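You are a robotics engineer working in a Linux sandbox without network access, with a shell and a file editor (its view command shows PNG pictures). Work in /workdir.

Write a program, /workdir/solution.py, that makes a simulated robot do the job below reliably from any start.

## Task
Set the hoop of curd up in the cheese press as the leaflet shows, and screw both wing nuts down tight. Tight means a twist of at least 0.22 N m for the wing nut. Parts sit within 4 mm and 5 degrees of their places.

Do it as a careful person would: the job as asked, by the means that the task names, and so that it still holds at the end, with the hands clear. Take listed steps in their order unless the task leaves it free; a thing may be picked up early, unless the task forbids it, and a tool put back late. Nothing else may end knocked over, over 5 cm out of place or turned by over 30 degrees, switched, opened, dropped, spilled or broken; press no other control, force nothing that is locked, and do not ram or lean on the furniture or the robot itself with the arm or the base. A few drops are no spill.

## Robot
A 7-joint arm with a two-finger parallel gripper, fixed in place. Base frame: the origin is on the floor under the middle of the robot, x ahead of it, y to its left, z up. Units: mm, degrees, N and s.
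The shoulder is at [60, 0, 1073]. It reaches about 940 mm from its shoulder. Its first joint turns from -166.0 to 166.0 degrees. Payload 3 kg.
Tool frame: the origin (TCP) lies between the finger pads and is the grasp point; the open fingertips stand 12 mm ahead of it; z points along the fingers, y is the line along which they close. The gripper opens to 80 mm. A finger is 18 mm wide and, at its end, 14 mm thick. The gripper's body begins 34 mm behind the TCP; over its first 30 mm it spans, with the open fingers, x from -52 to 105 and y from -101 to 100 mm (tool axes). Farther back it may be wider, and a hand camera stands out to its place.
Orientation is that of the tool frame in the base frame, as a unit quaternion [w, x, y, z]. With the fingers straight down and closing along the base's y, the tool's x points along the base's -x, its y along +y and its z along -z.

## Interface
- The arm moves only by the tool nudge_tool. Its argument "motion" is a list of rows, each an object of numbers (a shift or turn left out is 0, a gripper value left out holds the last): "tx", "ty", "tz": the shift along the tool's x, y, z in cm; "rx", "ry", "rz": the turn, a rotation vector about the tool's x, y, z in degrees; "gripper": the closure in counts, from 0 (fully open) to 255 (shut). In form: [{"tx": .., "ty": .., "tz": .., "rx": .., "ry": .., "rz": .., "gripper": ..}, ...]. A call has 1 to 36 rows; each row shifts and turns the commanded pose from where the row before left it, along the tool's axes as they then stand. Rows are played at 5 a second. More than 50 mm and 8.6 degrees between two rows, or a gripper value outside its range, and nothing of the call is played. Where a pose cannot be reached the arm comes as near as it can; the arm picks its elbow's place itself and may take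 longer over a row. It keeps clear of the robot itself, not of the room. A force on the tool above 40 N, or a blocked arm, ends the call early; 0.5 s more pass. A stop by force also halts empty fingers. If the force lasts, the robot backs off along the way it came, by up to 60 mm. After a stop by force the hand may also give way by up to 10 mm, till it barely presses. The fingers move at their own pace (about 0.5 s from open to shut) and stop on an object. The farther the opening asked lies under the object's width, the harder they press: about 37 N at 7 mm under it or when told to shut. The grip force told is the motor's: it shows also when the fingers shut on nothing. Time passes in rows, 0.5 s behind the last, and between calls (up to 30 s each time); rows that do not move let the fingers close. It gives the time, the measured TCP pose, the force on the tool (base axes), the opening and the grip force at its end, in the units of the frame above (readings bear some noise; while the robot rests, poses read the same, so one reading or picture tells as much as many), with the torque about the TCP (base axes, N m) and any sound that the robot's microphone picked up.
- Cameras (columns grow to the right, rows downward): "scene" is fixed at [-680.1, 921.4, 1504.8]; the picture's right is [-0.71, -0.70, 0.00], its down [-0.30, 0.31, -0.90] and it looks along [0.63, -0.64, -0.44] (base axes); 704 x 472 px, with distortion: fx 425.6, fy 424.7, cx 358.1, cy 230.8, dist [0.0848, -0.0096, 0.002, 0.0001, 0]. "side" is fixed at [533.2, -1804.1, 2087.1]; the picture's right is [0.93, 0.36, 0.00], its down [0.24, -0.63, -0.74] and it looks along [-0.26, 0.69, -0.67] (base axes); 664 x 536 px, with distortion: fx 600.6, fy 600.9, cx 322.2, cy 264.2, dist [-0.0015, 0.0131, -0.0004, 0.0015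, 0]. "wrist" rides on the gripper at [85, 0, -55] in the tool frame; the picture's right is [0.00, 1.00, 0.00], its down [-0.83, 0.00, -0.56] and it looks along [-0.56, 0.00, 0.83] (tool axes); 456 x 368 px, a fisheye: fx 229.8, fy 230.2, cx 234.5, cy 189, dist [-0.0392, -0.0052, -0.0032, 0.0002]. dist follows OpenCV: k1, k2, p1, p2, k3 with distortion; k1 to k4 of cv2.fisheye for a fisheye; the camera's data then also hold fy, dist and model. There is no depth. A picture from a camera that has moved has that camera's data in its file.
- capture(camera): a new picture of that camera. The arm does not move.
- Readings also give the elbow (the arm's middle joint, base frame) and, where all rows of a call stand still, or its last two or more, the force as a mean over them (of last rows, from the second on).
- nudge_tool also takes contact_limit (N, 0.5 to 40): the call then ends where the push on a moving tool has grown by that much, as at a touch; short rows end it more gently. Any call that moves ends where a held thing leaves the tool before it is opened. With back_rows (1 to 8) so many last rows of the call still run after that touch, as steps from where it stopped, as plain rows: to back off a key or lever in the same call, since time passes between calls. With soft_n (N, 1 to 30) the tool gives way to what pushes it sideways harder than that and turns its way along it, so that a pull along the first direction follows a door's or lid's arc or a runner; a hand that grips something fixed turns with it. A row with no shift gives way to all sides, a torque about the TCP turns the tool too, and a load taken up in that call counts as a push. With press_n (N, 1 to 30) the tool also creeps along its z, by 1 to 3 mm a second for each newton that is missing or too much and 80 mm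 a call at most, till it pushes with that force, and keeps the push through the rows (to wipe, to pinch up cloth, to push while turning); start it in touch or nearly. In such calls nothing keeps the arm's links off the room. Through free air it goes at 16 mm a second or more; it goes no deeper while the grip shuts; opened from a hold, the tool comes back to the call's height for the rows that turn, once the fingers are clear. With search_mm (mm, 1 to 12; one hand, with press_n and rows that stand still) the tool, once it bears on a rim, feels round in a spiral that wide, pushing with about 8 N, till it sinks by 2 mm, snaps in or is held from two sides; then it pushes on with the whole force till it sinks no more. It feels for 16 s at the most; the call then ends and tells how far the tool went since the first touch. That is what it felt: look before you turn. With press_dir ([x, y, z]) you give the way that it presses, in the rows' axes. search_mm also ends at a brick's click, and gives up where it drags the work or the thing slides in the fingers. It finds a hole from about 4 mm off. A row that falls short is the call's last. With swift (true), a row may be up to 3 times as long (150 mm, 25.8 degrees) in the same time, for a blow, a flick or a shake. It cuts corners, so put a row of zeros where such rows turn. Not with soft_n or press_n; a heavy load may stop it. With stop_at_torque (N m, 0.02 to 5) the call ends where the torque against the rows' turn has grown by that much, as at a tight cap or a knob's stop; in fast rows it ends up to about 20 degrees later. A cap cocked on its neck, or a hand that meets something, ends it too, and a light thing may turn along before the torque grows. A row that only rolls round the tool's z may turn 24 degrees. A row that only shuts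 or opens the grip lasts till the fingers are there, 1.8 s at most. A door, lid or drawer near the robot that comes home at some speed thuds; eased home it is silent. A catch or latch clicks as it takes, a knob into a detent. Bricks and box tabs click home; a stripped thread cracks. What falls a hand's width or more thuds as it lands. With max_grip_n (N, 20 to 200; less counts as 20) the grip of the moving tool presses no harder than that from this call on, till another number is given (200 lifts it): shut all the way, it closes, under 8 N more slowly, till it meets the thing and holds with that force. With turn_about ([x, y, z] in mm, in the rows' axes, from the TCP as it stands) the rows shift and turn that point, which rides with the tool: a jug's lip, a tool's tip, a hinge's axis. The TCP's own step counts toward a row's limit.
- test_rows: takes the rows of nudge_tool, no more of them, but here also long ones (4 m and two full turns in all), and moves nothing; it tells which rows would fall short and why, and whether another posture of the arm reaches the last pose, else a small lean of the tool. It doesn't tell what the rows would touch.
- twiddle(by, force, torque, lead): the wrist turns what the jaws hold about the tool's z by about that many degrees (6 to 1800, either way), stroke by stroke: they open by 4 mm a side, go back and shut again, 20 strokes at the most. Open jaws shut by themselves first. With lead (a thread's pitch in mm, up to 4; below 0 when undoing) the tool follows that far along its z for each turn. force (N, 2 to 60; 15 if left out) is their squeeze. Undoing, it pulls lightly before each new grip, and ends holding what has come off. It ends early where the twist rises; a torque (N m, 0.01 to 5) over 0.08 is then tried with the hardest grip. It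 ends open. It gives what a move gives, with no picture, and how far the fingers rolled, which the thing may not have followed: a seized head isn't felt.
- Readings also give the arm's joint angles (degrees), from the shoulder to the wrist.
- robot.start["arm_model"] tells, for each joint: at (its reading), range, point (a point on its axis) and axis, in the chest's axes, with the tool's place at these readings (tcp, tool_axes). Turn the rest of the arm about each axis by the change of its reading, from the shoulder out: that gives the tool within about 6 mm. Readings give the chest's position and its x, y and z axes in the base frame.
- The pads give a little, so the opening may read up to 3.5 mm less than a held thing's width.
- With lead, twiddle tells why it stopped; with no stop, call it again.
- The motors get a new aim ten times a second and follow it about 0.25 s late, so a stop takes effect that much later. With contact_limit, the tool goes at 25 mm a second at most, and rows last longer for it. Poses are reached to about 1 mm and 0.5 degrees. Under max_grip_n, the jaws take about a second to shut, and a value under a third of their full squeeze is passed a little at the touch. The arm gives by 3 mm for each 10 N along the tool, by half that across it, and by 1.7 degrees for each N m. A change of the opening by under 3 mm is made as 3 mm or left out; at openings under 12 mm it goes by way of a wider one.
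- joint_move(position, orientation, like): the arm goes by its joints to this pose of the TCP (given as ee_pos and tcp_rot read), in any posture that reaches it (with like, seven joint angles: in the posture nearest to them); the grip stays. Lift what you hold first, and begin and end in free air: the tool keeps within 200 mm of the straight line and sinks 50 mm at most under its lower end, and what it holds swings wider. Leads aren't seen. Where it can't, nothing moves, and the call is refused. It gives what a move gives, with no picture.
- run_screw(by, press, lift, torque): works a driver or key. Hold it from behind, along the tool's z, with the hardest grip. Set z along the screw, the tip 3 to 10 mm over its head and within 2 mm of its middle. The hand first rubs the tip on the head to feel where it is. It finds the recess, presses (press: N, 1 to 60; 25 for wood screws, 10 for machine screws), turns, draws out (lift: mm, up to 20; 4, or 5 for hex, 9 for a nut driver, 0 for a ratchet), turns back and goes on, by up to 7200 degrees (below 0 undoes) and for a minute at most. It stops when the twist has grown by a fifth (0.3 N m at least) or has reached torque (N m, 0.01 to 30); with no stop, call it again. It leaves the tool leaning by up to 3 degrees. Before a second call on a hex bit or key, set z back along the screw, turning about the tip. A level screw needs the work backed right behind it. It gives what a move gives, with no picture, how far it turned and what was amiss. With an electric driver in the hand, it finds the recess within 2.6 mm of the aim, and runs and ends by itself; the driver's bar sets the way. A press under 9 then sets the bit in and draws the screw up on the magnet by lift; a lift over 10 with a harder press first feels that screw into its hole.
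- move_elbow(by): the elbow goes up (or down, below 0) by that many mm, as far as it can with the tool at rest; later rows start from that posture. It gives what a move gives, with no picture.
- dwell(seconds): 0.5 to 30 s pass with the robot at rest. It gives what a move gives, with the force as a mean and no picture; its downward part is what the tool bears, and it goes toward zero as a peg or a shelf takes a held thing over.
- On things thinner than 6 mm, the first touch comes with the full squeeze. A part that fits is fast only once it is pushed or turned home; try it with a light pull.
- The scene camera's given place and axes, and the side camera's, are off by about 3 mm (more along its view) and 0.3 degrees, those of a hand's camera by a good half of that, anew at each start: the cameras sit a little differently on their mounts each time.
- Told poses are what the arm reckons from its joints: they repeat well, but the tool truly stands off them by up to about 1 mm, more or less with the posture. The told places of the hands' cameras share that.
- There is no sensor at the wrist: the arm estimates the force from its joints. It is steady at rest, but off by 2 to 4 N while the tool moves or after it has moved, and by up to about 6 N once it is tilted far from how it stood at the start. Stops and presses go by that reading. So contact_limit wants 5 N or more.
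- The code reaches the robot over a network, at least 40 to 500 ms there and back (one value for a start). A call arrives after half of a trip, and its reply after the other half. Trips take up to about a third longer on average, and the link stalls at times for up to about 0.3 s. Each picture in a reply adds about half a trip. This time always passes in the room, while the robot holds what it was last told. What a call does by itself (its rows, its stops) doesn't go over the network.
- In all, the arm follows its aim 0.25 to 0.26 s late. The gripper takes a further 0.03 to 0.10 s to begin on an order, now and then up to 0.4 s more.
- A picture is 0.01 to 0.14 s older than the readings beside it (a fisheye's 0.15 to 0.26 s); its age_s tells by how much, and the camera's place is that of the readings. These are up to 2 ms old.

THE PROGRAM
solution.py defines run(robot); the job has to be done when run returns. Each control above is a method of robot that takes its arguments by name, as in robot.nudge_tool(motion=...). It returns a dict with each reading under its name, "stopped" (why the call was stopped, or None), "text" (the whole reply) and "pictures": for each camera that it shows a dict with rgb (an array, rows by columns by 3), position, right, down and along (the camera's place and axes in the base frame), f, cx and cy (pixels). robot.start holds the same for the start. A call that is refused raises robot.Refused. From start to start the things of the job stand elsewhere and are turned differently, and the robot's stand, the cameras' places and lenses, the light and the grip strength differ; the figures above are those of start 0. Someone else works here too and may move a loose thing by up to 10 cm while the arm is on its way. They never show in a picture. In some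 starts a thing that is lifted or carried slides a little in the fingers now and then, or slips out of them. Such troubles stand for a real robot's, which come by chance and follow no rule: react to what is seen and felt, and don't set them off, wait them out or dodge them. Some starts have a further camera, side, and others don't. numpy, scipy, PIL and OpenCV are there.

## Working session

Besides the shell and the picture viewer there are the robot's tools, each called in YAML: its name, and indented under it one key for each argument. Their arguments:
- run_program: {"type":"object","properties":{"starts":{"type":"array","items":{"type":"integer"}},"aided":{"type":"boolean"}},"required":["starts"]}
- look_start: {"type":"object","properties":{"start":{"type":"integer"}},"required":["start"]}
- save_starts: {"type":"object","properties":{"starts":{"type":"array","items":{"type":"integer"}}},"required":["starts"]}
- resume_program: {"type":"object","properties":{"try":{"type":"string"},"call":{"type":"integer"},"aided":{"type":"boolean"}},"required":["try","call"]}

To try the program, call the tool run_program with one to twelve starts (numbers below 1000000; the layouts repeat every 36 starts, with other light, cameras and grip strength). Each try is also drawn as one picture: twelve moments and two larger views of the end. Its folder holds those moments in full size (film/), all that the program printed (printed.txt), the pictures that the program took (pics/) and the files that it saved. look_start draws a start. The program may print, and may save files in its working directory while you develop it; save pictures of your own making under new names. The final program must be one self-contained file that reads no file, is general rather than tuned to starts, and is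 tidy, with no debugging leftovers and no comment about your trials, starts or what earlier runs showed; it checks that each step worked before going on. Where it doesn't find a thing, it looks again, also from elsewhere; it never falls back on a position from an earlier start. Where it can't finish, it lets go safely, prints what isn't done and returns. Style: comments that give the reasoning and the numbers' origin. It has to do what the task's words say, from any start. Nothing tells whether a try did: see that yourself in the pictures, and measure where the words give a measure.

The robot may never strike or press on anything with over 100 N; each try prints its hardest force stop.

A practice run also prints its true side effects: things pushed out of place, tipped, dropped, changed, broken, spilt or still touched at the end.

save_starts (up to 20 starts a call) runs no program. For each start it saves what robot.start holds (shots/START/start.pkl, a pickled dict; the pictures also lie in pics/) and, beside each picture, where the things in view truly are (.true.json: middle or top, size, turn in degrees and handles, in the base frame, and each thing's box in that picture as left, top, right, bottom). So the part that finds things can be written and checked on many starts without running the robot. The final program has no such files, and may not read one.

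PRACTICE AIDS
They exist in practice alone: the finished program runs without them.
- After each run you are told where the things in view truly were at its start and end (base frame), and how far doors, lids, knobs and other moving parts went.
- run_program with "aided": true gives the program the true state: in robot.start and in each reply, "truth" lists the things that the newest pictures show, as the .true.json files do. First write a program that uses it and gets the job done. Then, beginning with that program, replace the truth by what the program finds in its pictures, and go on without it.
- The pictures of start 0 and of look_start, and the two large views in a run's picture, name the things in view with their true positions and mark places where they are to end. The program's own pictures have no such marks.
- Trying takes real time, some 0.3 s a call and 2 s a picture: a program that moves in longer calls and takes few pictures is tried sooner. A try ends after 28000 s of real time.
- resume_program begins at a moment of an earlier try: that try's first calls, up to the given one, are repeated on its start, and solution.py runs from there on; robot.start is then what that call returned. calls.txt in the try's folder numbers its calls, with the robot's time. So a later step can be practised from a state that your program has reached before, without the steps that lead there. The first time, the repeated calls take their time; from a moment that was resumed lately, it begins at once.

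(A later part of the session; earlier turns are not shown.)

View /workdir/view/a.png

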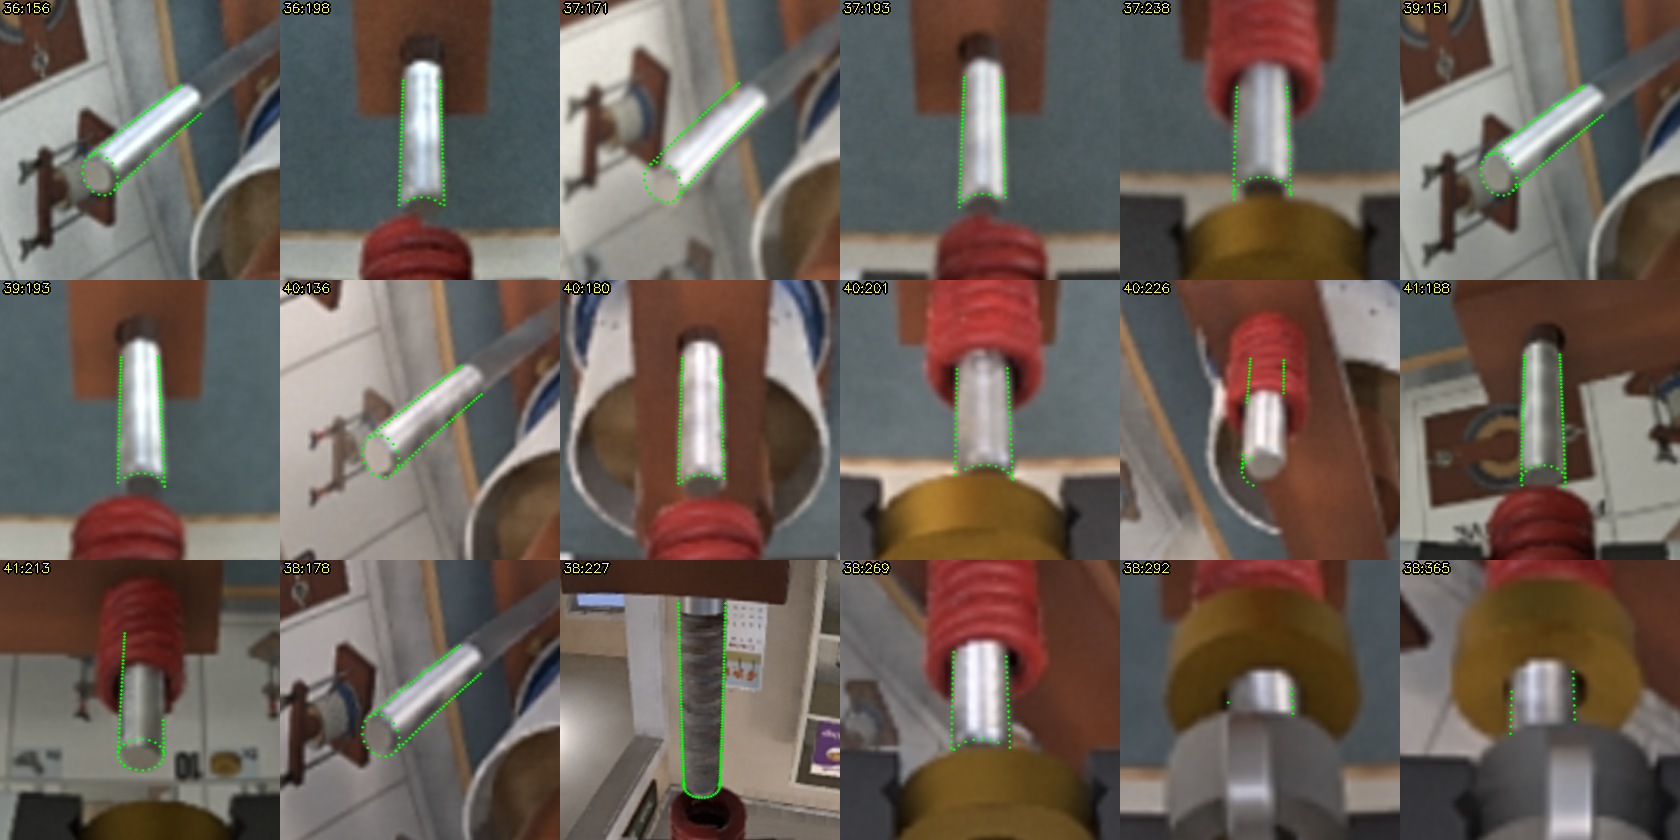

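```bash
cd /workdir; wc -l src/*.py; cat src/10_geometry.py src/20_parts.py
```

```text
   207 src/10_geometry.py
    89 src/20_parts.py
   173 src/30_arm.py
   185 src/40_room.py
   202 src/50_view.py
    94 src/55_fit.py
   173 src/58_find.py
   117 src/60_grips.py
   193 src/70_scene.py
   477 src/80_job.py
  1910 total
import copy
import functools
import itertools

import cv2
import numpy as np
from scipy.spatial import cKDTree
from scipy.spatial.transform import Rotation

X, Y, Z = np.eye(3)


# ---------------------------------------------------------------- geometry

def unit(v):
    v = np.asarray(v, float)
    return v / (np.linalg.norm(v, axis=-1, keepdims=True) + 1e-12)


def norm(v):
    return float(np.linalg.norm(v))


def from_rotvec(v):
    return cv2.Rodrigues(np.radians(v))[0]


def rotvec(R):
    return np.degrees(cv2.Rodrigues(np.ascontiguousarray(R))[0].ravel())


def turn(axis, degrees):
    return from_rotvec(unit(axis) * degrees)


def spin(axis, degrees):
    """Rotations about x, y or z (0, 1, 2) for one angle or an array of them."""
    t = np.radians(degrees)
    R = np.zeros(np.shape(t) + (3, 3))
    i, j = (axis + 1) % 3, (axis + 2) % 3
    R[..., axis, axis], R[..., i, i], R[..., j, j], R[..., j, i], R[..., i, j] = 1, np.cos(t), np.cos(t), np.sin(t), -np.sin(t)
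    return R


def twist(R):
    """How far a rotation turns about the vertical, apart from its tilt."""
    return float(np.degrees(np.arctan2(R[1, 0] - R[0, 1], R[0, 0] + R[1, 1])))


def angle(a, b):
    return float(np.degrees(np.arccos(np.clip(unit(a) @ unit(b), -1, 1))))


def swing(a, b):
    """The smallest rotation that takes direction a to direction b."""
    axis = np.cross(a, b)
    if norm(axis) < 1e-9:
        axis = np.cross(a, X if abs(unit(a)[0]) < 0.9 else Y)
    return turn(axis, angle(a, b))


def heading(v):
    return float(np.degrees(np.arctan2(v[1], v[0])))


def level(v):
    return np.array([v[0], v[1], 0.0])


class Pose:
    """A place p and a rotation R; @ chains poses or maps points."""

    def __init__(self, p=(0, 0, 0), R=np.eye(3)):
        self.p, self.R = np.array(p, float), np.array(R, float)

    def __matmul__(self, other):
        if isinstance(other, Pose):
            return Pose(self.R @ other.p + self.p, self.R @ other.R)
        return np.asarray(other, float) @ self.R.T + self.p

    def __add__(self, shift):
        return Pose(self.p + shift, self.R)

    def inv(self):
        return Pose(-self.R.T @ self.p, self.R.T)

    def moved(self, d):
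        """Shifted by d[:3] and turned about its own origin by the rotation vector d[3:]."""
        return Pose(self.p + d[:3], from_rotvec(d[3:]) @ self.R)

    def toward(self, other, share):
        return self.moved(share * self.gap_to(other))

    def gap_to(self, other):
        return np.r_[other.p - self.p, rotvec(other.R @ self.R.T)]

    @property
    def axis(self):
        return self.R[:, 2]


class Solid:
    """A flat outline that is either spun about z (as r, z pairs) or given a thickness along z."""

    CELL = 0.25     # mm per cell of the outline's raster

    def __init__(self, outline, depth=None, at=Pose(), faint=()):
        self.outline, self.depth, self.at, self.faint = np.array(outline, float), depth, at, faint
        self.to_local = at.inv()
        ahead = np.roll(self.outline, -1, 0)
        area = np.sum(self.outline[:, 0] * ahead[:, 1] - self.outline[:, 1] * ahead[:, 0])
        self.normals = unit((ahead - self.outline)[:, ::-1] * [1, -1]) * np.sign(area)
        low, high = self.outline.min(0), self.outline.max(0)
        self.origin = low - 2 * self.CELL
        cells = (self.outline - self.origin) / self.CELL
        self.raster = np.zeros(np.ceil(cells.max(0)[::-1]).astype(int) + 3, np.uint8)
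        cv2.fillPoly(self.raster, [np.round(cells * 8).astype(np.int32)], 1, shift=3)
        if depth is None:
            self.low, self.high = np.array([-high[0], -high[0], low[1]]), np.array([high[0], high[0], high[1]])
        else:
            self.low, self.high = np.r_[low, depth[0]], np.r_[high, depth[1]]

    def contains(self, q):
        """For points in the solid's own axes."""
        flat = (np.hypot(q[..., 0], q[..., 1]), q[..., 2]) if self.depth is None else (q[..., 0], q[..., 1])
        i, j = (np.clip((flat[k] - self.origin[k]) / self.CELL + 0.5, 0, self.raster.shape[1 - k] - 1).astype(int)
                for k in (0, 1))
        return (self.raster[j, i] > 0) & (q[..., 2] >= self.low[2]) & (q[..., 2] <= self.high[2])

    def hides(self, eye, points):
        """Which points the solid hides from the eye: their rays are sampled where they cross its box."""
        eye, points = self.to_local @ eye, self.to_local @ points
        ray = eye - points + 1e-9
        a, b = (self.low - points) / ray, (self.high - points) / ray
        length = np.linalg.norm(ray, axis=1)
        first = np.maximum(np.minimum(a, b).max(1), 1.0 / length)    # a point doesn't hide itself
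        last = np.minimum(np.maximum(a, b).min(1), 1)
        hidden = first < last
        if hidden.any():
            steps = int(np.clip(((last - first) * length)[hidden].max() / 0.8, 4, 120))
            t = first[hidden, None] + (last - first)[hidden, None] * np.linspace(0, 1, steps)
            hidden[hidden] = self.contains(points[hidden, None] + t[..., None] * ray[hidden, None]).any(1)
        return hidden

    def skin(self, step):
        """Points spread over the surface, and their outward normals."""
        found = []
        for a, b, n in zip(self.outline, np.roll(self.outline, -1, 0), self.normals):
            for u, v in np.linspace(a, b, int(np.ceil(norm(b - a) / step)) + 1):
                if self.depth is not None:
                    z = np.linspace(*self.depth, int(np.ceil(np.ptp(self.depth) / step)) + 1)
                    found.append(np.c_[u + 0 * z, v + 0 * z, z, np.tile([n[0], n[1], 0], (len(z), 1))])
                elif max(a[0], b[0]) > 0:
                    t = np.linspace(0, 2 * np.pi, max(8, int(6.3 * u / step)), endpoint=False)
                    c, s = np.cos(t), np.sin(t)
                    found.append(np.c_[u * c, u * s, v + 0 * t, n[0] * c, n[0] * s, n[1] + 0 * t])
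        if self.depth is not None:
            grid = np.mgrid[self.low[0]:self.high[0]:step, self.low[1]:self.high[1]:step].reshape(2, -1).T + step / 2
            for z, side in zip(self.depth, (-1, 1)):
                face = np.c_[grid, np.tile([z, 0, 0, side], (len(grid), 1))]
                found.append(face[self.contains(face[:, :3])])
        found = np.vstack(found)
        return self.at @ found[:, :3], found[:, 3:] @ self.at.R.T

    def edges(self, eye, step):
        """Points on the rims and outlines that may show from the eye, with their tangents.

        The third array holds the same points a hair off the surface, for the test of what is hidden."""
        eye = self.to_local @ eye
        out, ahead, normals = self.outline, np.roll(self.outline, -1, 0), self.normals
        corners = unit(normals + np.roll(normals, 1, 0))
        found = []

        def line(a, b, off):
            count = max(1, int(norm(b - a) / step))
            points = a + (b - a) * ((np.arange(count) + 0.5) / count)[:, None]
            found.append((points, np.tile(unit(b - a), (count, 1)), points + 0.5 * off))

        for k, (a, b, n, c) in enumerate(zip(out, ahead, normals, corners)):
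            if self.depth is None:
                if a[0] > 0 and k not in self.faint:
                    t = np.linspace(0, 2 * np.pi, max(12, int(6.3 * a[0] / step)), endpoint=False)
                    radial = np.c_[np.cos(t), np.sin(t), 0 * t]
                    points = a[0] * radial + a[1] * Z
                    found.append((points, np.cross(Z, radial), points + 0.5 * (c[0] * radial + c[1] * Z)))
                if n[0] > 0.5:
                    # The outline of a cone runs where its normal is square to the line of sight.
                    cosine = (a[0] - n[1] * (eye[2] - a[1]) / n[0]) / (np.hypot(eye[0], eye[1]) + 1e-9)
                    for side in (-1, 1) if abs(cosine) < 1 else ():
                        t = np.arctan2(eye[1], eye[0]) + side * np.arccos(cosine)
                        radial = np.array([np.cos(t), np.sin(t), 0])
                        line(a[0] * radial + a[1] * Z, b[0] * radial + b[1] * Z, radial)
            else:
                for z, side in zip(self.depth, (-1, 1)):
                    line(np.r_[a, z], np.r_[b, z], unit(np.r_[n, side]))
                if n @ normals[k - 1] < 0.3:
                    line(np.r_[a, self.depth[0]], np.r_[a, self.depth[1]], np.r_[c, 0])
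        points, tangents, lifted = (np.vstack(column) for column in zip(*found))
        return self.at @ points, tangents @ self.at.R.T, self.at @ lifted


def box(x, y, z):
    return Solid([(x[0], y[0]), (x[1], y[0]), (x[1], y[1]), (x[0], y[1])], depth=z)


def tube(outer, inner, low, high, x=0.0, y=0.0, faint=()):
    return Solid([(inner, low), (outer, low), (outer, high), (inner, high)], at=Pose((x, y, 0)), faint=faint)


# ---------------------------------------------------------------- the parts
# Sizes in mm, measured by fitting these shapes to close pictures. Each part's origin is the
# middle of its underside as it sits in the press.

class Kind:
    """What all parts of one name share. rests lists how it may lie: its tilt about x, the turn
    about the vertical after which it looks the same again (0 for any), and its roll about its axis."""

    def __init__(self, name, colour, solids, step=4.0, rests=((0, 0, 0),)):
        self.name, self.colour, self.solids, self.rests = name, colour, solids, rests
        self.pieces, normals = zip(*(s.skin(step) for s in solids))
        self.skin, self.normals = np.vstack(self.pieces), np.vstack(normals)
        self.low, self.high = self.skin.min(0), self.skin.max(0)
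        self.radius, self.height = self.high[0], self.high[2]
        self.middle = (self.low + self.high) * Z / 2
        self.reach = np.linalg.norm(self.skin - self.middle, axis=1).max()


class Thing:
    def __init__(self, kind, pose):
        self.kind, self.pose = kind, pose

    @property
    def middle(self):
        return self.pose @ self.kind.middle

    @property
    def tilt(self):
        return angle(self.pose.axis, Z)

    def hides(self, eye, points):
        ray = points - eye
        along = np.clip(ray @ (self.middle - eye) / (ray ** 2).sum(1), 0, 1)
        near = np.linalg.norm(eye + along[:, None] * ray - self.middle, axis=1) < self.kind.reach
        if near.any():
            local = self.pose.inv()
            near[near] = np.any([s.hides(local @ eye, local @ points[near]) for s in self.kind.solids], 0)
        return near

    def overlaps(self, other):
        """Whether the two would be in each other, by more than a fit's error."""
        if norm(self.middle - other.middle) > self.kind.reach + other.kind.reach:
            return False
        points = (other.pose.inv() @ self.pose) @ self.kind.skin
        return np.any([s.contains(s.to_local @ points) for s in other.kind.solids], 0).mean() > 0.08


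DECK = 24.5         # top of the press's wooden base
ROD_X = 82.0        # the rods stand this far from its middle
ROD_TOP = 220.0
BOARD_THICK = 12.0
PEGS = [(150, -35), (205, -35), (150, 25), (205, 25)]   # in the board's axes; the collars come on two
WING = [(10, 1.6), (23.3, 15.3), (22.3, 20.8), (18.8, 23.3), (11.4, 20.1), (7, 12.5)]

BASE = Kind("press base", "dark wood",
            [box((-104.9, 104.9), (-61.8, 61.8), (0, 22.8))]
            + [tube(3.9, 0, DECK + 6, ROD_TOP, x, faint=(1,)) for x in (-ROD_X, ROD_X)]
            + [tube(2.4, 0, DECK, DECK + 10, x, y) for x in (-41.8, 41.8) for y in (-41.8, 41.8)],
            step=5, rests=[(0, 180, 0)])
PAN = Kind("drip pan", "plain", [Solid([(0, 0), (53.7, 0), (57.3, 17), (54.4, 17), (50.9, 2.5), (0, 2.5)])], step=5)
CUP = Kind("drain cup", "blue", [Solid([(0, 0), (48.2, 0), (48.8, 28), (46, 28), (45.5, 3.2), (0, 3.2)])], step=5)
HOOP = Kind("hoop", "plain", [Solid([(0, 0), (44.5, 0), (44.5, 90), (42.4, 90), (42.4, 53.6), (0, 53.6)])], step=5)
FOLLOWER = Kind("follower", "light wood", [Solid([(0, 0), (40.6, 0), (40.6, 12.6), (12, 12.6), (12, 40), (0, 40)])])
BLOCK = Kind("pusher block", "dark wood", [Solid([(0, 16), (13, 16), (13, 0), (21.7, 0), (21.7, 36), (0, 36)])],
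             rests=[(0, 0, 0), (90, 360, 0), (180, 0, 0)])
BAR = Kind("cross bar", "dark wood",
           [box((-99.9, 99.9), (-14.9, 14.9), (0, 17.7))] + [tube(4.5, 0, 17.6, 17.7, x) for x in (-ROD_X, ROD_X)],
           rests=[(0, 180, 0)])
SPRING = Kind("spring", "red", [tube(8.7, 5.3, 0, 30)], step=3, rests=[(0, 0, 0), (90, 180, 0)])
COLLAR = Kind("collar", "brass", [tube(11.9, 4.8, 0, 8)], step=3, rests=[(0, 0, 0), (90, 180, 0)])
NUT = Kind("wing nut", "plain",
           [tube(10, 4.4, 0, 12)]
           + [Solid(np.multiply(WING, [side, 1]), depth=(-2, 2), at=Pose(R=turn(X, 90))) for side in (-1, 1)],
           step=3, rests=[(0, 180, 0), (90, 360, -15), (90, 360, 15)])
BOARD = Kind("board", "mat", [box((-329.8, 329.8), (-149.7, 149.7), (-BOARD_THICK, 0)), box((-322.1, 322.1), (-141.9, 141.9), (-0.1, 0))],
             step=8)
PEG_SET = Kind("pegs", "light wood", [tube(4, 0, 0, 18, x, y) for x, y in PEGS])
# The leaflet leans back behind the board. This slab is larger than it and stands a little before it.
LEAFLET = Kind("leaflet", "plain", [Solid([(-295, 0), (208, 0), (208, 340), (-295, 340)], depth=(-1, 0),
                                          at=Pose((0, 163, -BOARD_THICK), turn(X, 54)))], step=12)

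# A finger, from its pad's face outward, and a slightly larger shape for what it hides.
UPRIGHT = Pose(R=[[0, 0, 1], [1, 0, 0], [0, 1, 0]])
FINGER = Kind("finger", "plain", [Solid([(9.1, -4.8), (9.1, 9.6), (14.2, 9.6), (14.2, -4.8), (15.2, -4.9), (26.5, -22.2),
                                         (26.5, -35), (17.4, -35), (17.4, -22.2), (8.3, -4.9)], (-9.4, 9.4), UPRIGHT)])
FINGER_SHADE = Kind("finger", "plain", [Solid([(-0.3, -5), (-0.3, 12.5), (16, 12.5), (17, -3), (28, -20), (28, -35),
                                               (12, -35), (12, -20), (8, -5)], (-10, 10), UPRIGHT)])
```

```bash
cd /workdir; cat src/80_job.py
```

```text
# ---------------------------------------------------------------- the job

TOUCH = 6           # N; the force reading is off by up to 4 N while the arm moves
PITCH = 1.25        # mm per turn of the rods' M8 thread
COLLAR_TOP = 210.0
FREE_RUN = 1980     # degrees; a nut meets its collar after 6.5 mm, or 1870 degrees, and binds 290 later
TIGHT = 0.42        # N m as read: the 0.22 asked, and the reading is off by up to 0.17


class Job:
    def __init__(self, robot):
        self.arm = Arm(robot)
        self.scene = Scene(robot, self.arm)
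        self.held = self.grip = None    # the part in the hand, in the tool's axes, and how it is held
        self.spun = []                  # the nuts that have had their free run

    # ------------------------------------------------------------ choosing

    def seat(self, step):
        kind, x, z, entry, host = step
        pose = self.scene.base.pose @ Pose((x, 0, z))
        for thing in self.scene.stack:
            if thing.kind is host:
                off = level(thing.pose.p - pose.p)      # half a millimetre of the play goes toward the press's middle
                pose += unit(off) * max(0, norm(off) - 0.5)
        return Seat(kind, pose, entry - z)

    def rests(self, thing, rest):
        """Seats on free spots of the mat, near the robot, for a part tilted so."""
        scene, R = self.scene, spin(0, rest)
        spots = scene.board.pose @ grid(steps(240, 40), [-100, -65], [0])
        tree = scene.room(thing).tree
        free, roomy = tree.query(spots + Z * 20)[0] - thing.kind.radius, tree.query(spots + Z * 100)[0]    # for part and hand
        order = np.argsort(np.linalg.norm(spots - self.arm.chain.shoulder, axis=1) - 6 * np.minimum(free, 45) - 9 * np.minimum(roomy, 120))
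        return [Seat(thing.kind, scene.finder.lay(thing.kind, R, spots[i]).pose, in_press=False) for i in order[:2] if free[i] > 8]

    def carry_plan(self, room, q, start, grip, held, seat, repose):
        """The tool's pose at the seat and the steps that lead to the hover over it, or None."""
        body, plans = Body(grip.width, held), []
        for tool in itertools.islice(seat.tools(room, grip, held.pose, start), 8):
            plan = room.plan(q, start, [seat.hover(tool), tool, seat.away(tool)], body, repose)
            if plan:
                plans.append((plan[1][6], tool, plan[0]))
                # A nut has to be turned a good way before the first change of grip.
                if held.kind is not NUT or not seat.in_press or -130 < plan[1][6] < -60:
                    return plans[-1][1:]
        return min(plans, key=lambda p: abs(p[0] + 110))[1:] if plans else None

    def holds(self, thing, room, seats):
        """Yields (grip, opening, pose to look from, pose to grip at) for the ways to take a part, the best first."""
        rest, fitting = self.scene.room(thing), {}

        def appraise(grip):
            tool = thing.pose @ grip.tool
            for extra, gap, back in ((0, 17, -tool.axis), (1, 17, Z), (3, 9, -tool.axis), (4, 9, Z)):
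                before, gap = tool + back * 55, grip.width + gap
                clear = room.clear([tool, before], Body(gap))
                if clear >= 0:
                    if grip.family not in fitting:
                        fitting[grip.family] = any(any(seat.tools(rest, grip, grip.held, tool)) for seat in seats)
                    postures = fitting[grip.family] and room.postures(tool)
                    if postures and rest.clear([tool, self.lifted(thing, tool)], Body(grip.width)) >= 0:
                        return (extra + postures[0][0] + 1.2 * max(0, 3.5 - clear)
                                + 0.08 * max(0, room.chain.stretch(tool) - 680), (grip, gap, before, tool))
                    break
            return None

        candidates = []
        for grip in grips(thing.kind):
            R = thing.pose.R @ grip.tool.R
            if R[2, 2] < -0.4 and abs(R[2, 1]) < 0.36 and (grip.cost < SHIFT_ONLY or not seats[0].in_press) \
                    and room.chain.reaches(thing.pose @ grip.tool):
                candidates.append((grip.cost + 0.08 * angle(R[:, 2], -Z) + 0.025 * norm(rotvec(R @ self.arm.aim.R.T)), grip))
        return best_first(candidates, appraise)

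    def choose(self, thing, seats):
        """A way to take the part that also lets the hand set it into one of the seats: (hold, seat, steps) or None."""
        room, rest = self.scene.room(), self.scene.room(thing)
        for count, hold in enumerate(itertools.islice(self.holds(thing, room, seats), 25)):
            grip, gap, before, tool = hold
            lifted = self.lifted(thing, tool)
            plan = room.plan(self.arm.q, self.arm.aim, [before, tool, lifted], Body(min(gap, self.arm.gap)))
            for seat in seats if plan else ():
                if self.carry_plan(rest, plan[1], lifted, grip, Thing(thing.kind, grip.held), seat, count > 2):
                    return hold, seat, plan[0]
        return None

    def lifted(self, thing, tool):
        """40 mm up, which clears the pegs, or out of the press; at full stretch it draws in on the way."""
        height = (self.scene.base.pose.inv() @ thing.pose.p)[2]
        entry = next(step[3] for step in STEPS if step[0] is thing.kind) if height > 20 else 0
        return rise(self.arm.chain, tool, tool.p[2] + max(40, entry + 12 - height))[-1]

    def decide(self, things, step):
        """(part, hold, seat, steps): straight into the press if that can be done, else to a better place on the mat."""
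        # Near the mat the hand can't tip a part by a full right angle, but a squat one rights itself from 20 degrees.
        for rest in (None, 0, 20, -20, 90):
            for thing in things:
                if rest and (thing.tilt < 45 or thing.kind is SPRING and rest != 90):
                    continue
                seats = [self.seat(step)] if rest is None else self.rests(thing, rest)
                choice = seats and self.choose(thing, seats)
                if choice:
                    return (thing, *choice)
        raise Trouble(f"no way to grip the {step[0].name}")

    # ------------------------------------------------------------ taking and setting down

    def reach(self, step):
        """Bring the open hand before a part for this step, and look at it from there: (part, grip, pose to grip at, seat)."""
        arm, scene, seen = self.arm, self.scene, None
        for _ in range(6):
            things = [seen] if seen else sorted(scene.wanted(step[0]), key=lambda t: t.tilt > 45)
            if not things:
                raise Trouble(f"the {step[0].name} isn't in sight")
            thing, (grip, gap, before, tool), seat, plan = self.decide(things, step)
            if gap < arm.gap - 3:
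                arm.jaws(gap)
            arm.travel(plan)
            if gap > arm.gap + 3:
                arm.jaws(gap)
            seen = scene.relocate(thing, scene.look())
            if seen:
                move = thing.pose.gap_to(seen.pose)
                shifted = seen.pose @ grip.tool
                before = shifted + (before.p - tool.p)
                if norm(move[:3]) < 12 and norm(move[3:]) < 12 and scene.room().clear([shifted, before], Body(gap)) > -1:
                    arm.line(before.toward(shifted, 0.2))
                    return seen, grip, shifted, seat
        raise Trouble(f"the {step[0].name} isn't where it was seen")

    def pick(self, step):
        """Take a part for this step, and tell where it is to go."""
        arm = self.arm
        thing, grip, tool, seat = self.reach(step)
        gap = arm.gap
        self.approach(tool)
        arm.jaws(0)
        self.scene.loose.remove(thing)
        # The pads centre and square the part; along them it stays where it stood.
        miss = arm.tool.inv() @ tool
        self.held = Thing(thing.kind, Pose(miss.p * [1, 0, 1], spin(1, rotvec(miss.R)[1])) @ grip.held)
        self.grip = grip
        self.check_grip(gap)
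        done = arm.line(self.lifted(thing, arm.aim), mm=10)
        self.check_grip(gap)
        if not done:
            raise Trouble(f"stopped while lifting: {arm.stopped}")
        return seat

    def approach(self, tool):
        """Go to a grip with open jaws, ready to stop at a touch."""
        arm, start = self.arm, self.arm.aim
        for _ in range(2):      # a stop in free air is the force reading's noise, so try once more
            if arm.line(tool, mm=5, contact_limit=TOUCH):
                return arm.settle(tool, 0.8, 1.0)
            if norm(arm.tool.p - tool.p) < 3:       # a fingertip on the table
                return arm.line(arm.aim + Z * 0.8)
        arm.line(start)
        raise Trouble("the fingers met something on their way to a grip")

    def check_grip(self, gap=None):
        """The opening reads up to 3.5 mm under the width of what is held, and 0 on nothing."""
        if not max(self.grip.width - 4, 1.0) < self.arm.gap < self.grip.width + 3:
            name, self.held = self.held.kind.name, None
            self.arm.jaws(gap or self.grip.release)
            raise Trouble(f"the {name} isn't in the fingers")

    def line_up(self, step, seat):
        """Carry the part to the hover over its seat and centre it by sight. Returns the tool's pose at the seat."""
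        arm, scene, tool, aside = self.arm, self.scene, None, []
        for _ in range(5):
            room = scene.room()
            if tool is None or room.clear([tool, seat.hover(tool)], Body(self.grip.width)) < -1.5:
                choice = self.carry_plan(room, arm.q, arm.aim, self.grip, self.held, seat, False) \
                    or self.carry_plan(room, arm.q, arm.aim, self.grip, self.held, seat, True)
                if not choice:
                    raise Trouble(f"no way to bring the {seat.kind.name} to its place")
                tool = choice[0]
                try:
                    arm.travel(choice[1])
                finally:
                    self.check_grip()
            else:
                arm.line(seat.hover(tool))
                self.check_grip()
            if seat.in_press and seat.kind is BAR and not aside:
                aside = self.look_aside()
            view = scene.look()
            thing, score = scene.sight_held(view, self.held)
            if score > LIKELY:
                self.held.pose = view.tool.inv() @ thing.pose
            if seat.in_press:
                view.hand.append(thing)
                if not scene.sight_press(aside + [view]):
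                    raise Trouble("the press isn't where it was")
                seat = self.seat(step)
            now = view.tool @ self.held.pose
            turns = (0, 180) if seat.kind is BAR and seat.in_press else [twist(now.R @ seat.pose.R.T)]
            tool = min((seat.turned(a) @ self.held.pose.inv() for a in turns), key=lambda t: norm(view.tool.gap_to(t)[3:]))
            off = view.tool.gap_to(seat.hover(tool))
            if norm(off[:3]) < 5 and norm(off[3:]) < 4 or not seat.in_press:
                return tool, seat
        raise Trouble(f"the {seat.kind.name} doesn't keep still in the fingers")

    def look_aside(self):
        """The held bar hides the far rod, so the press's turn is taken from a picture from beside the hover."""
        arm, scene, hover = self.arm, self.scene, self.arm.aim
        across = scene.base.pose.R[:, 1] * np.sign(scene.base.pose.R[:, 1] @ (arm.chain.shoulder - hover.p))
        aside, room = hover + 75 * across + 25 * Z, scene.room()
        if room.trace(arm.q, between(hover, aside)) is None or room.clear([hover, aside], Body(arm.gap, self.held)) < 0:
            return []
        arm.line(aside)
        view = scene.look()
        view.hand.append(Thing(BAR, view.tool @ self.held.pose))
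        arm.line(hover)
        self.check_grip()
        return [view]

    def lower(self, tool, seat):
        """Lower the part into its seat. True if the hand may let go.

        Most parts are lowered till they bear. The bar would rock on the block and wedge on the rods if one
        end were pushed, so it and what goes on it are only brought to their height."""
        arm, kind = self.arm, seat.kind
        if seat.in_press:
            arm.line(tool + Z * (seat.depth + 4))
            arm.settle(tool + Z * (seat.depth + 4), 0.3, 0.2 if kind is BAR else 0.5)
        end = 0.5 if seat.in_press and kind in (BAR, SPRING, COLLAR) else -4
        searched = kind is BAR or not seat.in_press     # the bar would pivot in the pads instead of feeling
        for _ in range(3):
            arm.line(arm.aim + Z * (tool.p[2] + end - arm.tool.p[2]), mm=3, contact_limit=TOUCH)
            self.check_grip()
            over = arm.tool.p[2] - tool.p[2]
            if over < (min(3.0, 0.5 * seat.depth) if seat.in_press else 5):
                return True
            if over > seat.depth - 4.5 and not searched:
                searched = True
                arm.play([arm.aim] * 2, press_n=3, search_mm=4, press_dir=(arm.aim.R.T @ -Z).tolist())
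        # What is well on its rod, but canted by the grip, slides home when it is let go.
        return seat.in_press and kind in (SPRING, COLLAR) and over < seat.depth - 8

    def set_down(self, step, seat):
        """Bring the held part to rest in a seat. The hand still holds it."""
        for _ in range(3):
            tool, seat = self.line_up(step, seat)
            if self.lower(tool, seat):
                return seat
            self.arm.line(self.arm.aim + Z * (seat.hover(tool).p[2] - self.arm.aim.p[2]), mm=8)
        raise Trouble(f"the {seat.kind.name} doesn't go into its place")

    def let_go(self, seat):
        """Open the hand and draw it back. Returns the part where it was left."""
        arm = self.arm
        thing = Thing(seat.kind, arm.tool @ self.held.pose)
        R = thing.pose.R if thing.tilt > 45 else swing(thing.pose.axis, Z) @ thing.pose.R
        if seat.in_press:
            thing.pose = Pose(level(thing.pose.p) + Z * seat.pose.p[2], R)
        else:
            thing = self.scene.finder.lay(seat.kind, R, thing.middle)
        self.held = None
        arm.line(arm.aim + Z * 0.7)     # so that the pads don't drag on it
        arm.jaws(self.grip.release)
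        arm.line(seat.away(arm.aim), mm=10)
        return thing

    def sits_right(self, step, thing, least=LIKELY):
        """Look at a part in the press, from elsewhere too if need be, and enter it there if it sits right."""
        scene, seen = self.scene, None
        x, y, _ = scene.board.pose.inv() @ thing.middle
        in_press = scene.base.pose.inv() @ thing.pose
        rides = thing.kind in (SPRING, COLLAR, NUT)     # till the nuts are down, the bar's ends may be 7 mm up or down
        scene.stack.append(thing)
        for yaw in (None, 50, -50):
            for view in [scene.look()] if yaw is None else scene.look_from([(x, y - 15, 300, yaw, OPEN)]):
                scene.sight_press([view])
                score = scene.sight_seated(view, thing)
                off = thing.pose.p - scene.base.pose @ (step[1], 0, step[2])
                if score > least and norm(off[:2]) < 3.8 and abs(off[2]) < (9 if rides else 3.5) and thing.tilt < (15 if rides else 4.5):
                    return True
                seen = Thing(thing.kind, thing.pose) if score > SURE else seen
                thing.pose = scene.base.pose @ in_press
        scene.stack.remove(thing)
        scene.loose += [seen] if seen else []
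        return False

    def put_in(self, step):
        """Bring a part into the press; one that can't go straight in is first set down on the mat."""
        for _ in range(4):
            seat = self.pick(step)
            try:
                seat = self.set_down(step, seat)
            except Trouble:
                if not self.held and seat.in_press:     # it slipped out, maybe right over its seat
                    self.free_hand()
                    if self.sits_right(step, Thing(seat.kind, seat.pose), SURE):
                        return
                raise
            if seat.in_press and seat.kind is NUT:
                self.start_thread()
            thing = self.let_go(seat)
            if not seat.in_press:
                self.scene.loose.append(thing)
            elif self.sits_right(step, thing):
                return
            else:
                raise Trouble(f"the {thing.kind.name} doesn't sit right")
        raise Trouble(f"the {step[0].name} stays out of reach")

    # ------------------------------------------------------------ the nuts

    def start_thread(self):
        """Give the held nut half a turn about its own axis, so that it can't fall off the rod's end."""
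        arm, room = self.arm, self.scene.room()
        centre = arm.aim @ self.held.pose.p
        stroke = [Pose(centre - Z * PITCH * a / 360, spin(2, -a)) @ Pose(-centre) @ arm.aim for a in np.arange(1, 23) * 180 / 22]
        while stroke and room.trace(arm.q, stroke, 15) is None:
            stroke.pop()
        arm.play(stroke, stop_at_torque=0.5)

    def sight_nut(self, nut):
        """Look at the nut under the hand. True if it is on its rod."""
        view = self.scene.look()
        self.scene.sight_press([view])
        return self.scene.sight_seated(view, nut) > LIKELY

    def grip_nut(self, nut):
        """Take a nut that stands on a rod by its hub, from above."""
        arm, scene = self.arm, self.scene
        for looked in (False, True):
            rod = scene.base.pose @ (np.sign((scene.base.pose.inv() @ nut.pose.p)[0]) * ROD_X, 0, ROD_TOP)
            upright = Pose(level(rod) + Z * nut.pose.p[2], spin(2, heading(nut.pose.R[:, 0])))
            tools, room = [upright @ Pose(R=spin(2, a)) @ HUB_GRIP for a in (0, 180)], scene.room()
            plans = [(plan[1][6], tool, plan[0]) for tool in tools
                     for plan in [room.plan(arm.q, arm.aim, [tool + Z * 45, tool], Body(arm.gap), not looked)] if plan]
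            if not plans:
                raise Trouble("no way to a nut on its rod")
            _, tool, plan = min(plans, key=lambda p: abs(p[0] - (arm.q[6] if looked else -100)))
            arm.travel(plan)
            if not looked:
                arm.jaws(36)
                self.sight_nut(nut)
        self.approach(tool)
        arm.settle(tool)
        arm.jaws(0)
        if not 15 < arm.gap < 30:
            scene.stack.remove(nut)
            raise Trouble("a nut isn't on its rod")

    def wind(self, degrees, step):
        """Turn the held nut, with a change of grip after each half turn. Tells how far, if the twist stopped it."""
        arm, turned = self.arm, 0.0
        while turned < degrees - 1:
            if arm.q[6] > 45:   # the wrist's last joint ends at 119 degrees; at 58 mm the jaws pass the wings
                back = arm.roll(-180, 22.5)
                if not arm.play([58] + back + [back[-1], 0]) or not 15 < arm.gap < 30:
                    raise Trouble("the hand lost the nut")
            stroke, before = min(degrees - turned, 36 * step, 70 - arm.q[6]), arm.tool
            # The stop goes by the twist's growth within one call, so its level is checked too.
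            if not arm.play(arm.roll(stroke, step, PITCH * stroke / 360), stop_at_torque=0.3) or arm.torque[2] > 0.27:
                return turned + (10 - twist(arm.tool.R @ before.R.T)) % 360 - 10
            turned += stroke
        return None

    def leave_nut(self, nut):
        arm = self.arm
        nut.pose = arm.tool @ HUB_GRIP.inv()
        arm.jaws(58)
        arm.line(arm.aim + Z * 45, mm=10)

    def run_down(self, nut):
        """Spin a nut down to its collar, and check by its height that it has taken the thread."""
        degrees = FREE_RUN - 180
        for _ in range(5):
            if nut in self.spun:
                degrees = ((self.scene.base.pose.inv() @ nut.pose.p)[2] - COLLAR_TOP) / PITCH * 360
                if degrees < 290:       # a millimetre, which is as near as the camera tells
                    return
            self.grip_nut(nut)
            self.spun.append(nut)
            self.wind(degrees, 22.5)
            self.leave_nut(nut)
            self.sight_nut(nut)
        raise Trouble("the nut doesn't take the thread")

    def tighten(self, nut):
        """Turn a nut slowly till the twist reads tight. Tells how far it was turned.

        The hub slips in the pads from 0.12 N m on, and after 42 degrees the wings bear on the fingers. The
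        nut binds hard, and from 0.55 N m the press would turn on the mat; hence the small last steps."""
        arm, turned = self.arm, 0.0
        self.grip_nut(nut)
        while turned < 1500:
            stopped_at = self.wind(360, 2.0)
            turned += 360 if stopped_at is None else stopped_at + 5
            for _ in range(0 if stopped_at is None else 8):
                arm.rest()
                if arm.torque[2] >= TIGHT:
                    self.leave_nut(nut)
                    return turned
                arm.play(arm.roll(0.6, 0.6))
        self.leave_nut(nut)
        raise Trouble("a nut doesn't bind")

    # ------------------------------------------------------------ the whole

    def free_hand(self):
        """After trouble: set down what is held, open the jaws and draw back."""
        arm = self.arm
        for rest in (0, 90):
            for seat in self.rests(self.held, rest) if self.held else ():
                try:
                    if self.held:
                        self.scene.loose.append(self.let_go(self.set_down(None, seat)))
                except Trouble:
                    pass
        if self.held:       # no way to a free spot: lower it where it is, till it bears on something
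            arm.line(arm.aim + Z * (self.scene.base.pose.p[2] - BOARD_THICK - arm.aim.p[2]), mm=5, contact_limit=TOUCH)
            self.held = None
            arm.jaws(self.grip.release)
        elif arm.reply["grasp_force"] > 10:     # still on a nut's hub
            arm.jaws(58)
        arm.line(arm.aim + arm.aim.axis * -30, mm=5, contact_limit=TOUCH + 4)

    def attempt(self, name, action, *arguments):
        """Do one thing; after trouble, look at everything anew and try again."""
        for tries_left in range(5, -1, -1):
            try:
                return action(*arguments)
            except Trouble as trouble:
                print(f"{name}: {trouble}")
                self.free_hand()
                if not tries_left:
                    raise
                self.scene.survey()

    def do_step(self, number):
        stack = self.scene.stack
        if len(stack) == number:
            self.put_in(STEPS[number])
        if stack[number].kind is NUT:
            self.run_down(stack[number])

    def work(self):
        self.scene.begin()
        for number, step in enumerate(STEPS):
            self.attempt(step[0].name, self.do_step, number)
        # The bar rocks on the block, so both nuts bind together. One that turned on a good way after
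        # the other was tightened may have shifted the stack, so then the other is tried again.
        for i, nut in enumerate(self.scene.stack[:-3:-1] * 2):
            if self.attempt("tightening", self.tighten, nut) < 90 and i > 0:
                break

    def stand_clear(self):
        arm = self.arm
        if self.held:
            self.free_hand()
        if self.scene.base:
            room, body = self.scene.room(), Body(arm.gap)
            plan = room.plan(arm.q, arm.aim, [room.hub(arm.aim, body) + Z * 30], body)
            if plan:
                arm.travel(plan[0])


def run(robot):
    job = Job(robot)
    try:
        job.work()
    except (Trouble, robot.Refused) as trouble:
        left = [step[0].name for step in STEPS[len(job.scene.stack):]] + ["tightening the nuts"]
        print(f"Stopped: {trouble}. Not done: {', '.join(left)}.")
    try:
        job.stand_clear()
    except (Trouble, robot.Refused) as trouble:
        print(f"The hand couldn't move away: {trouble}.")
```

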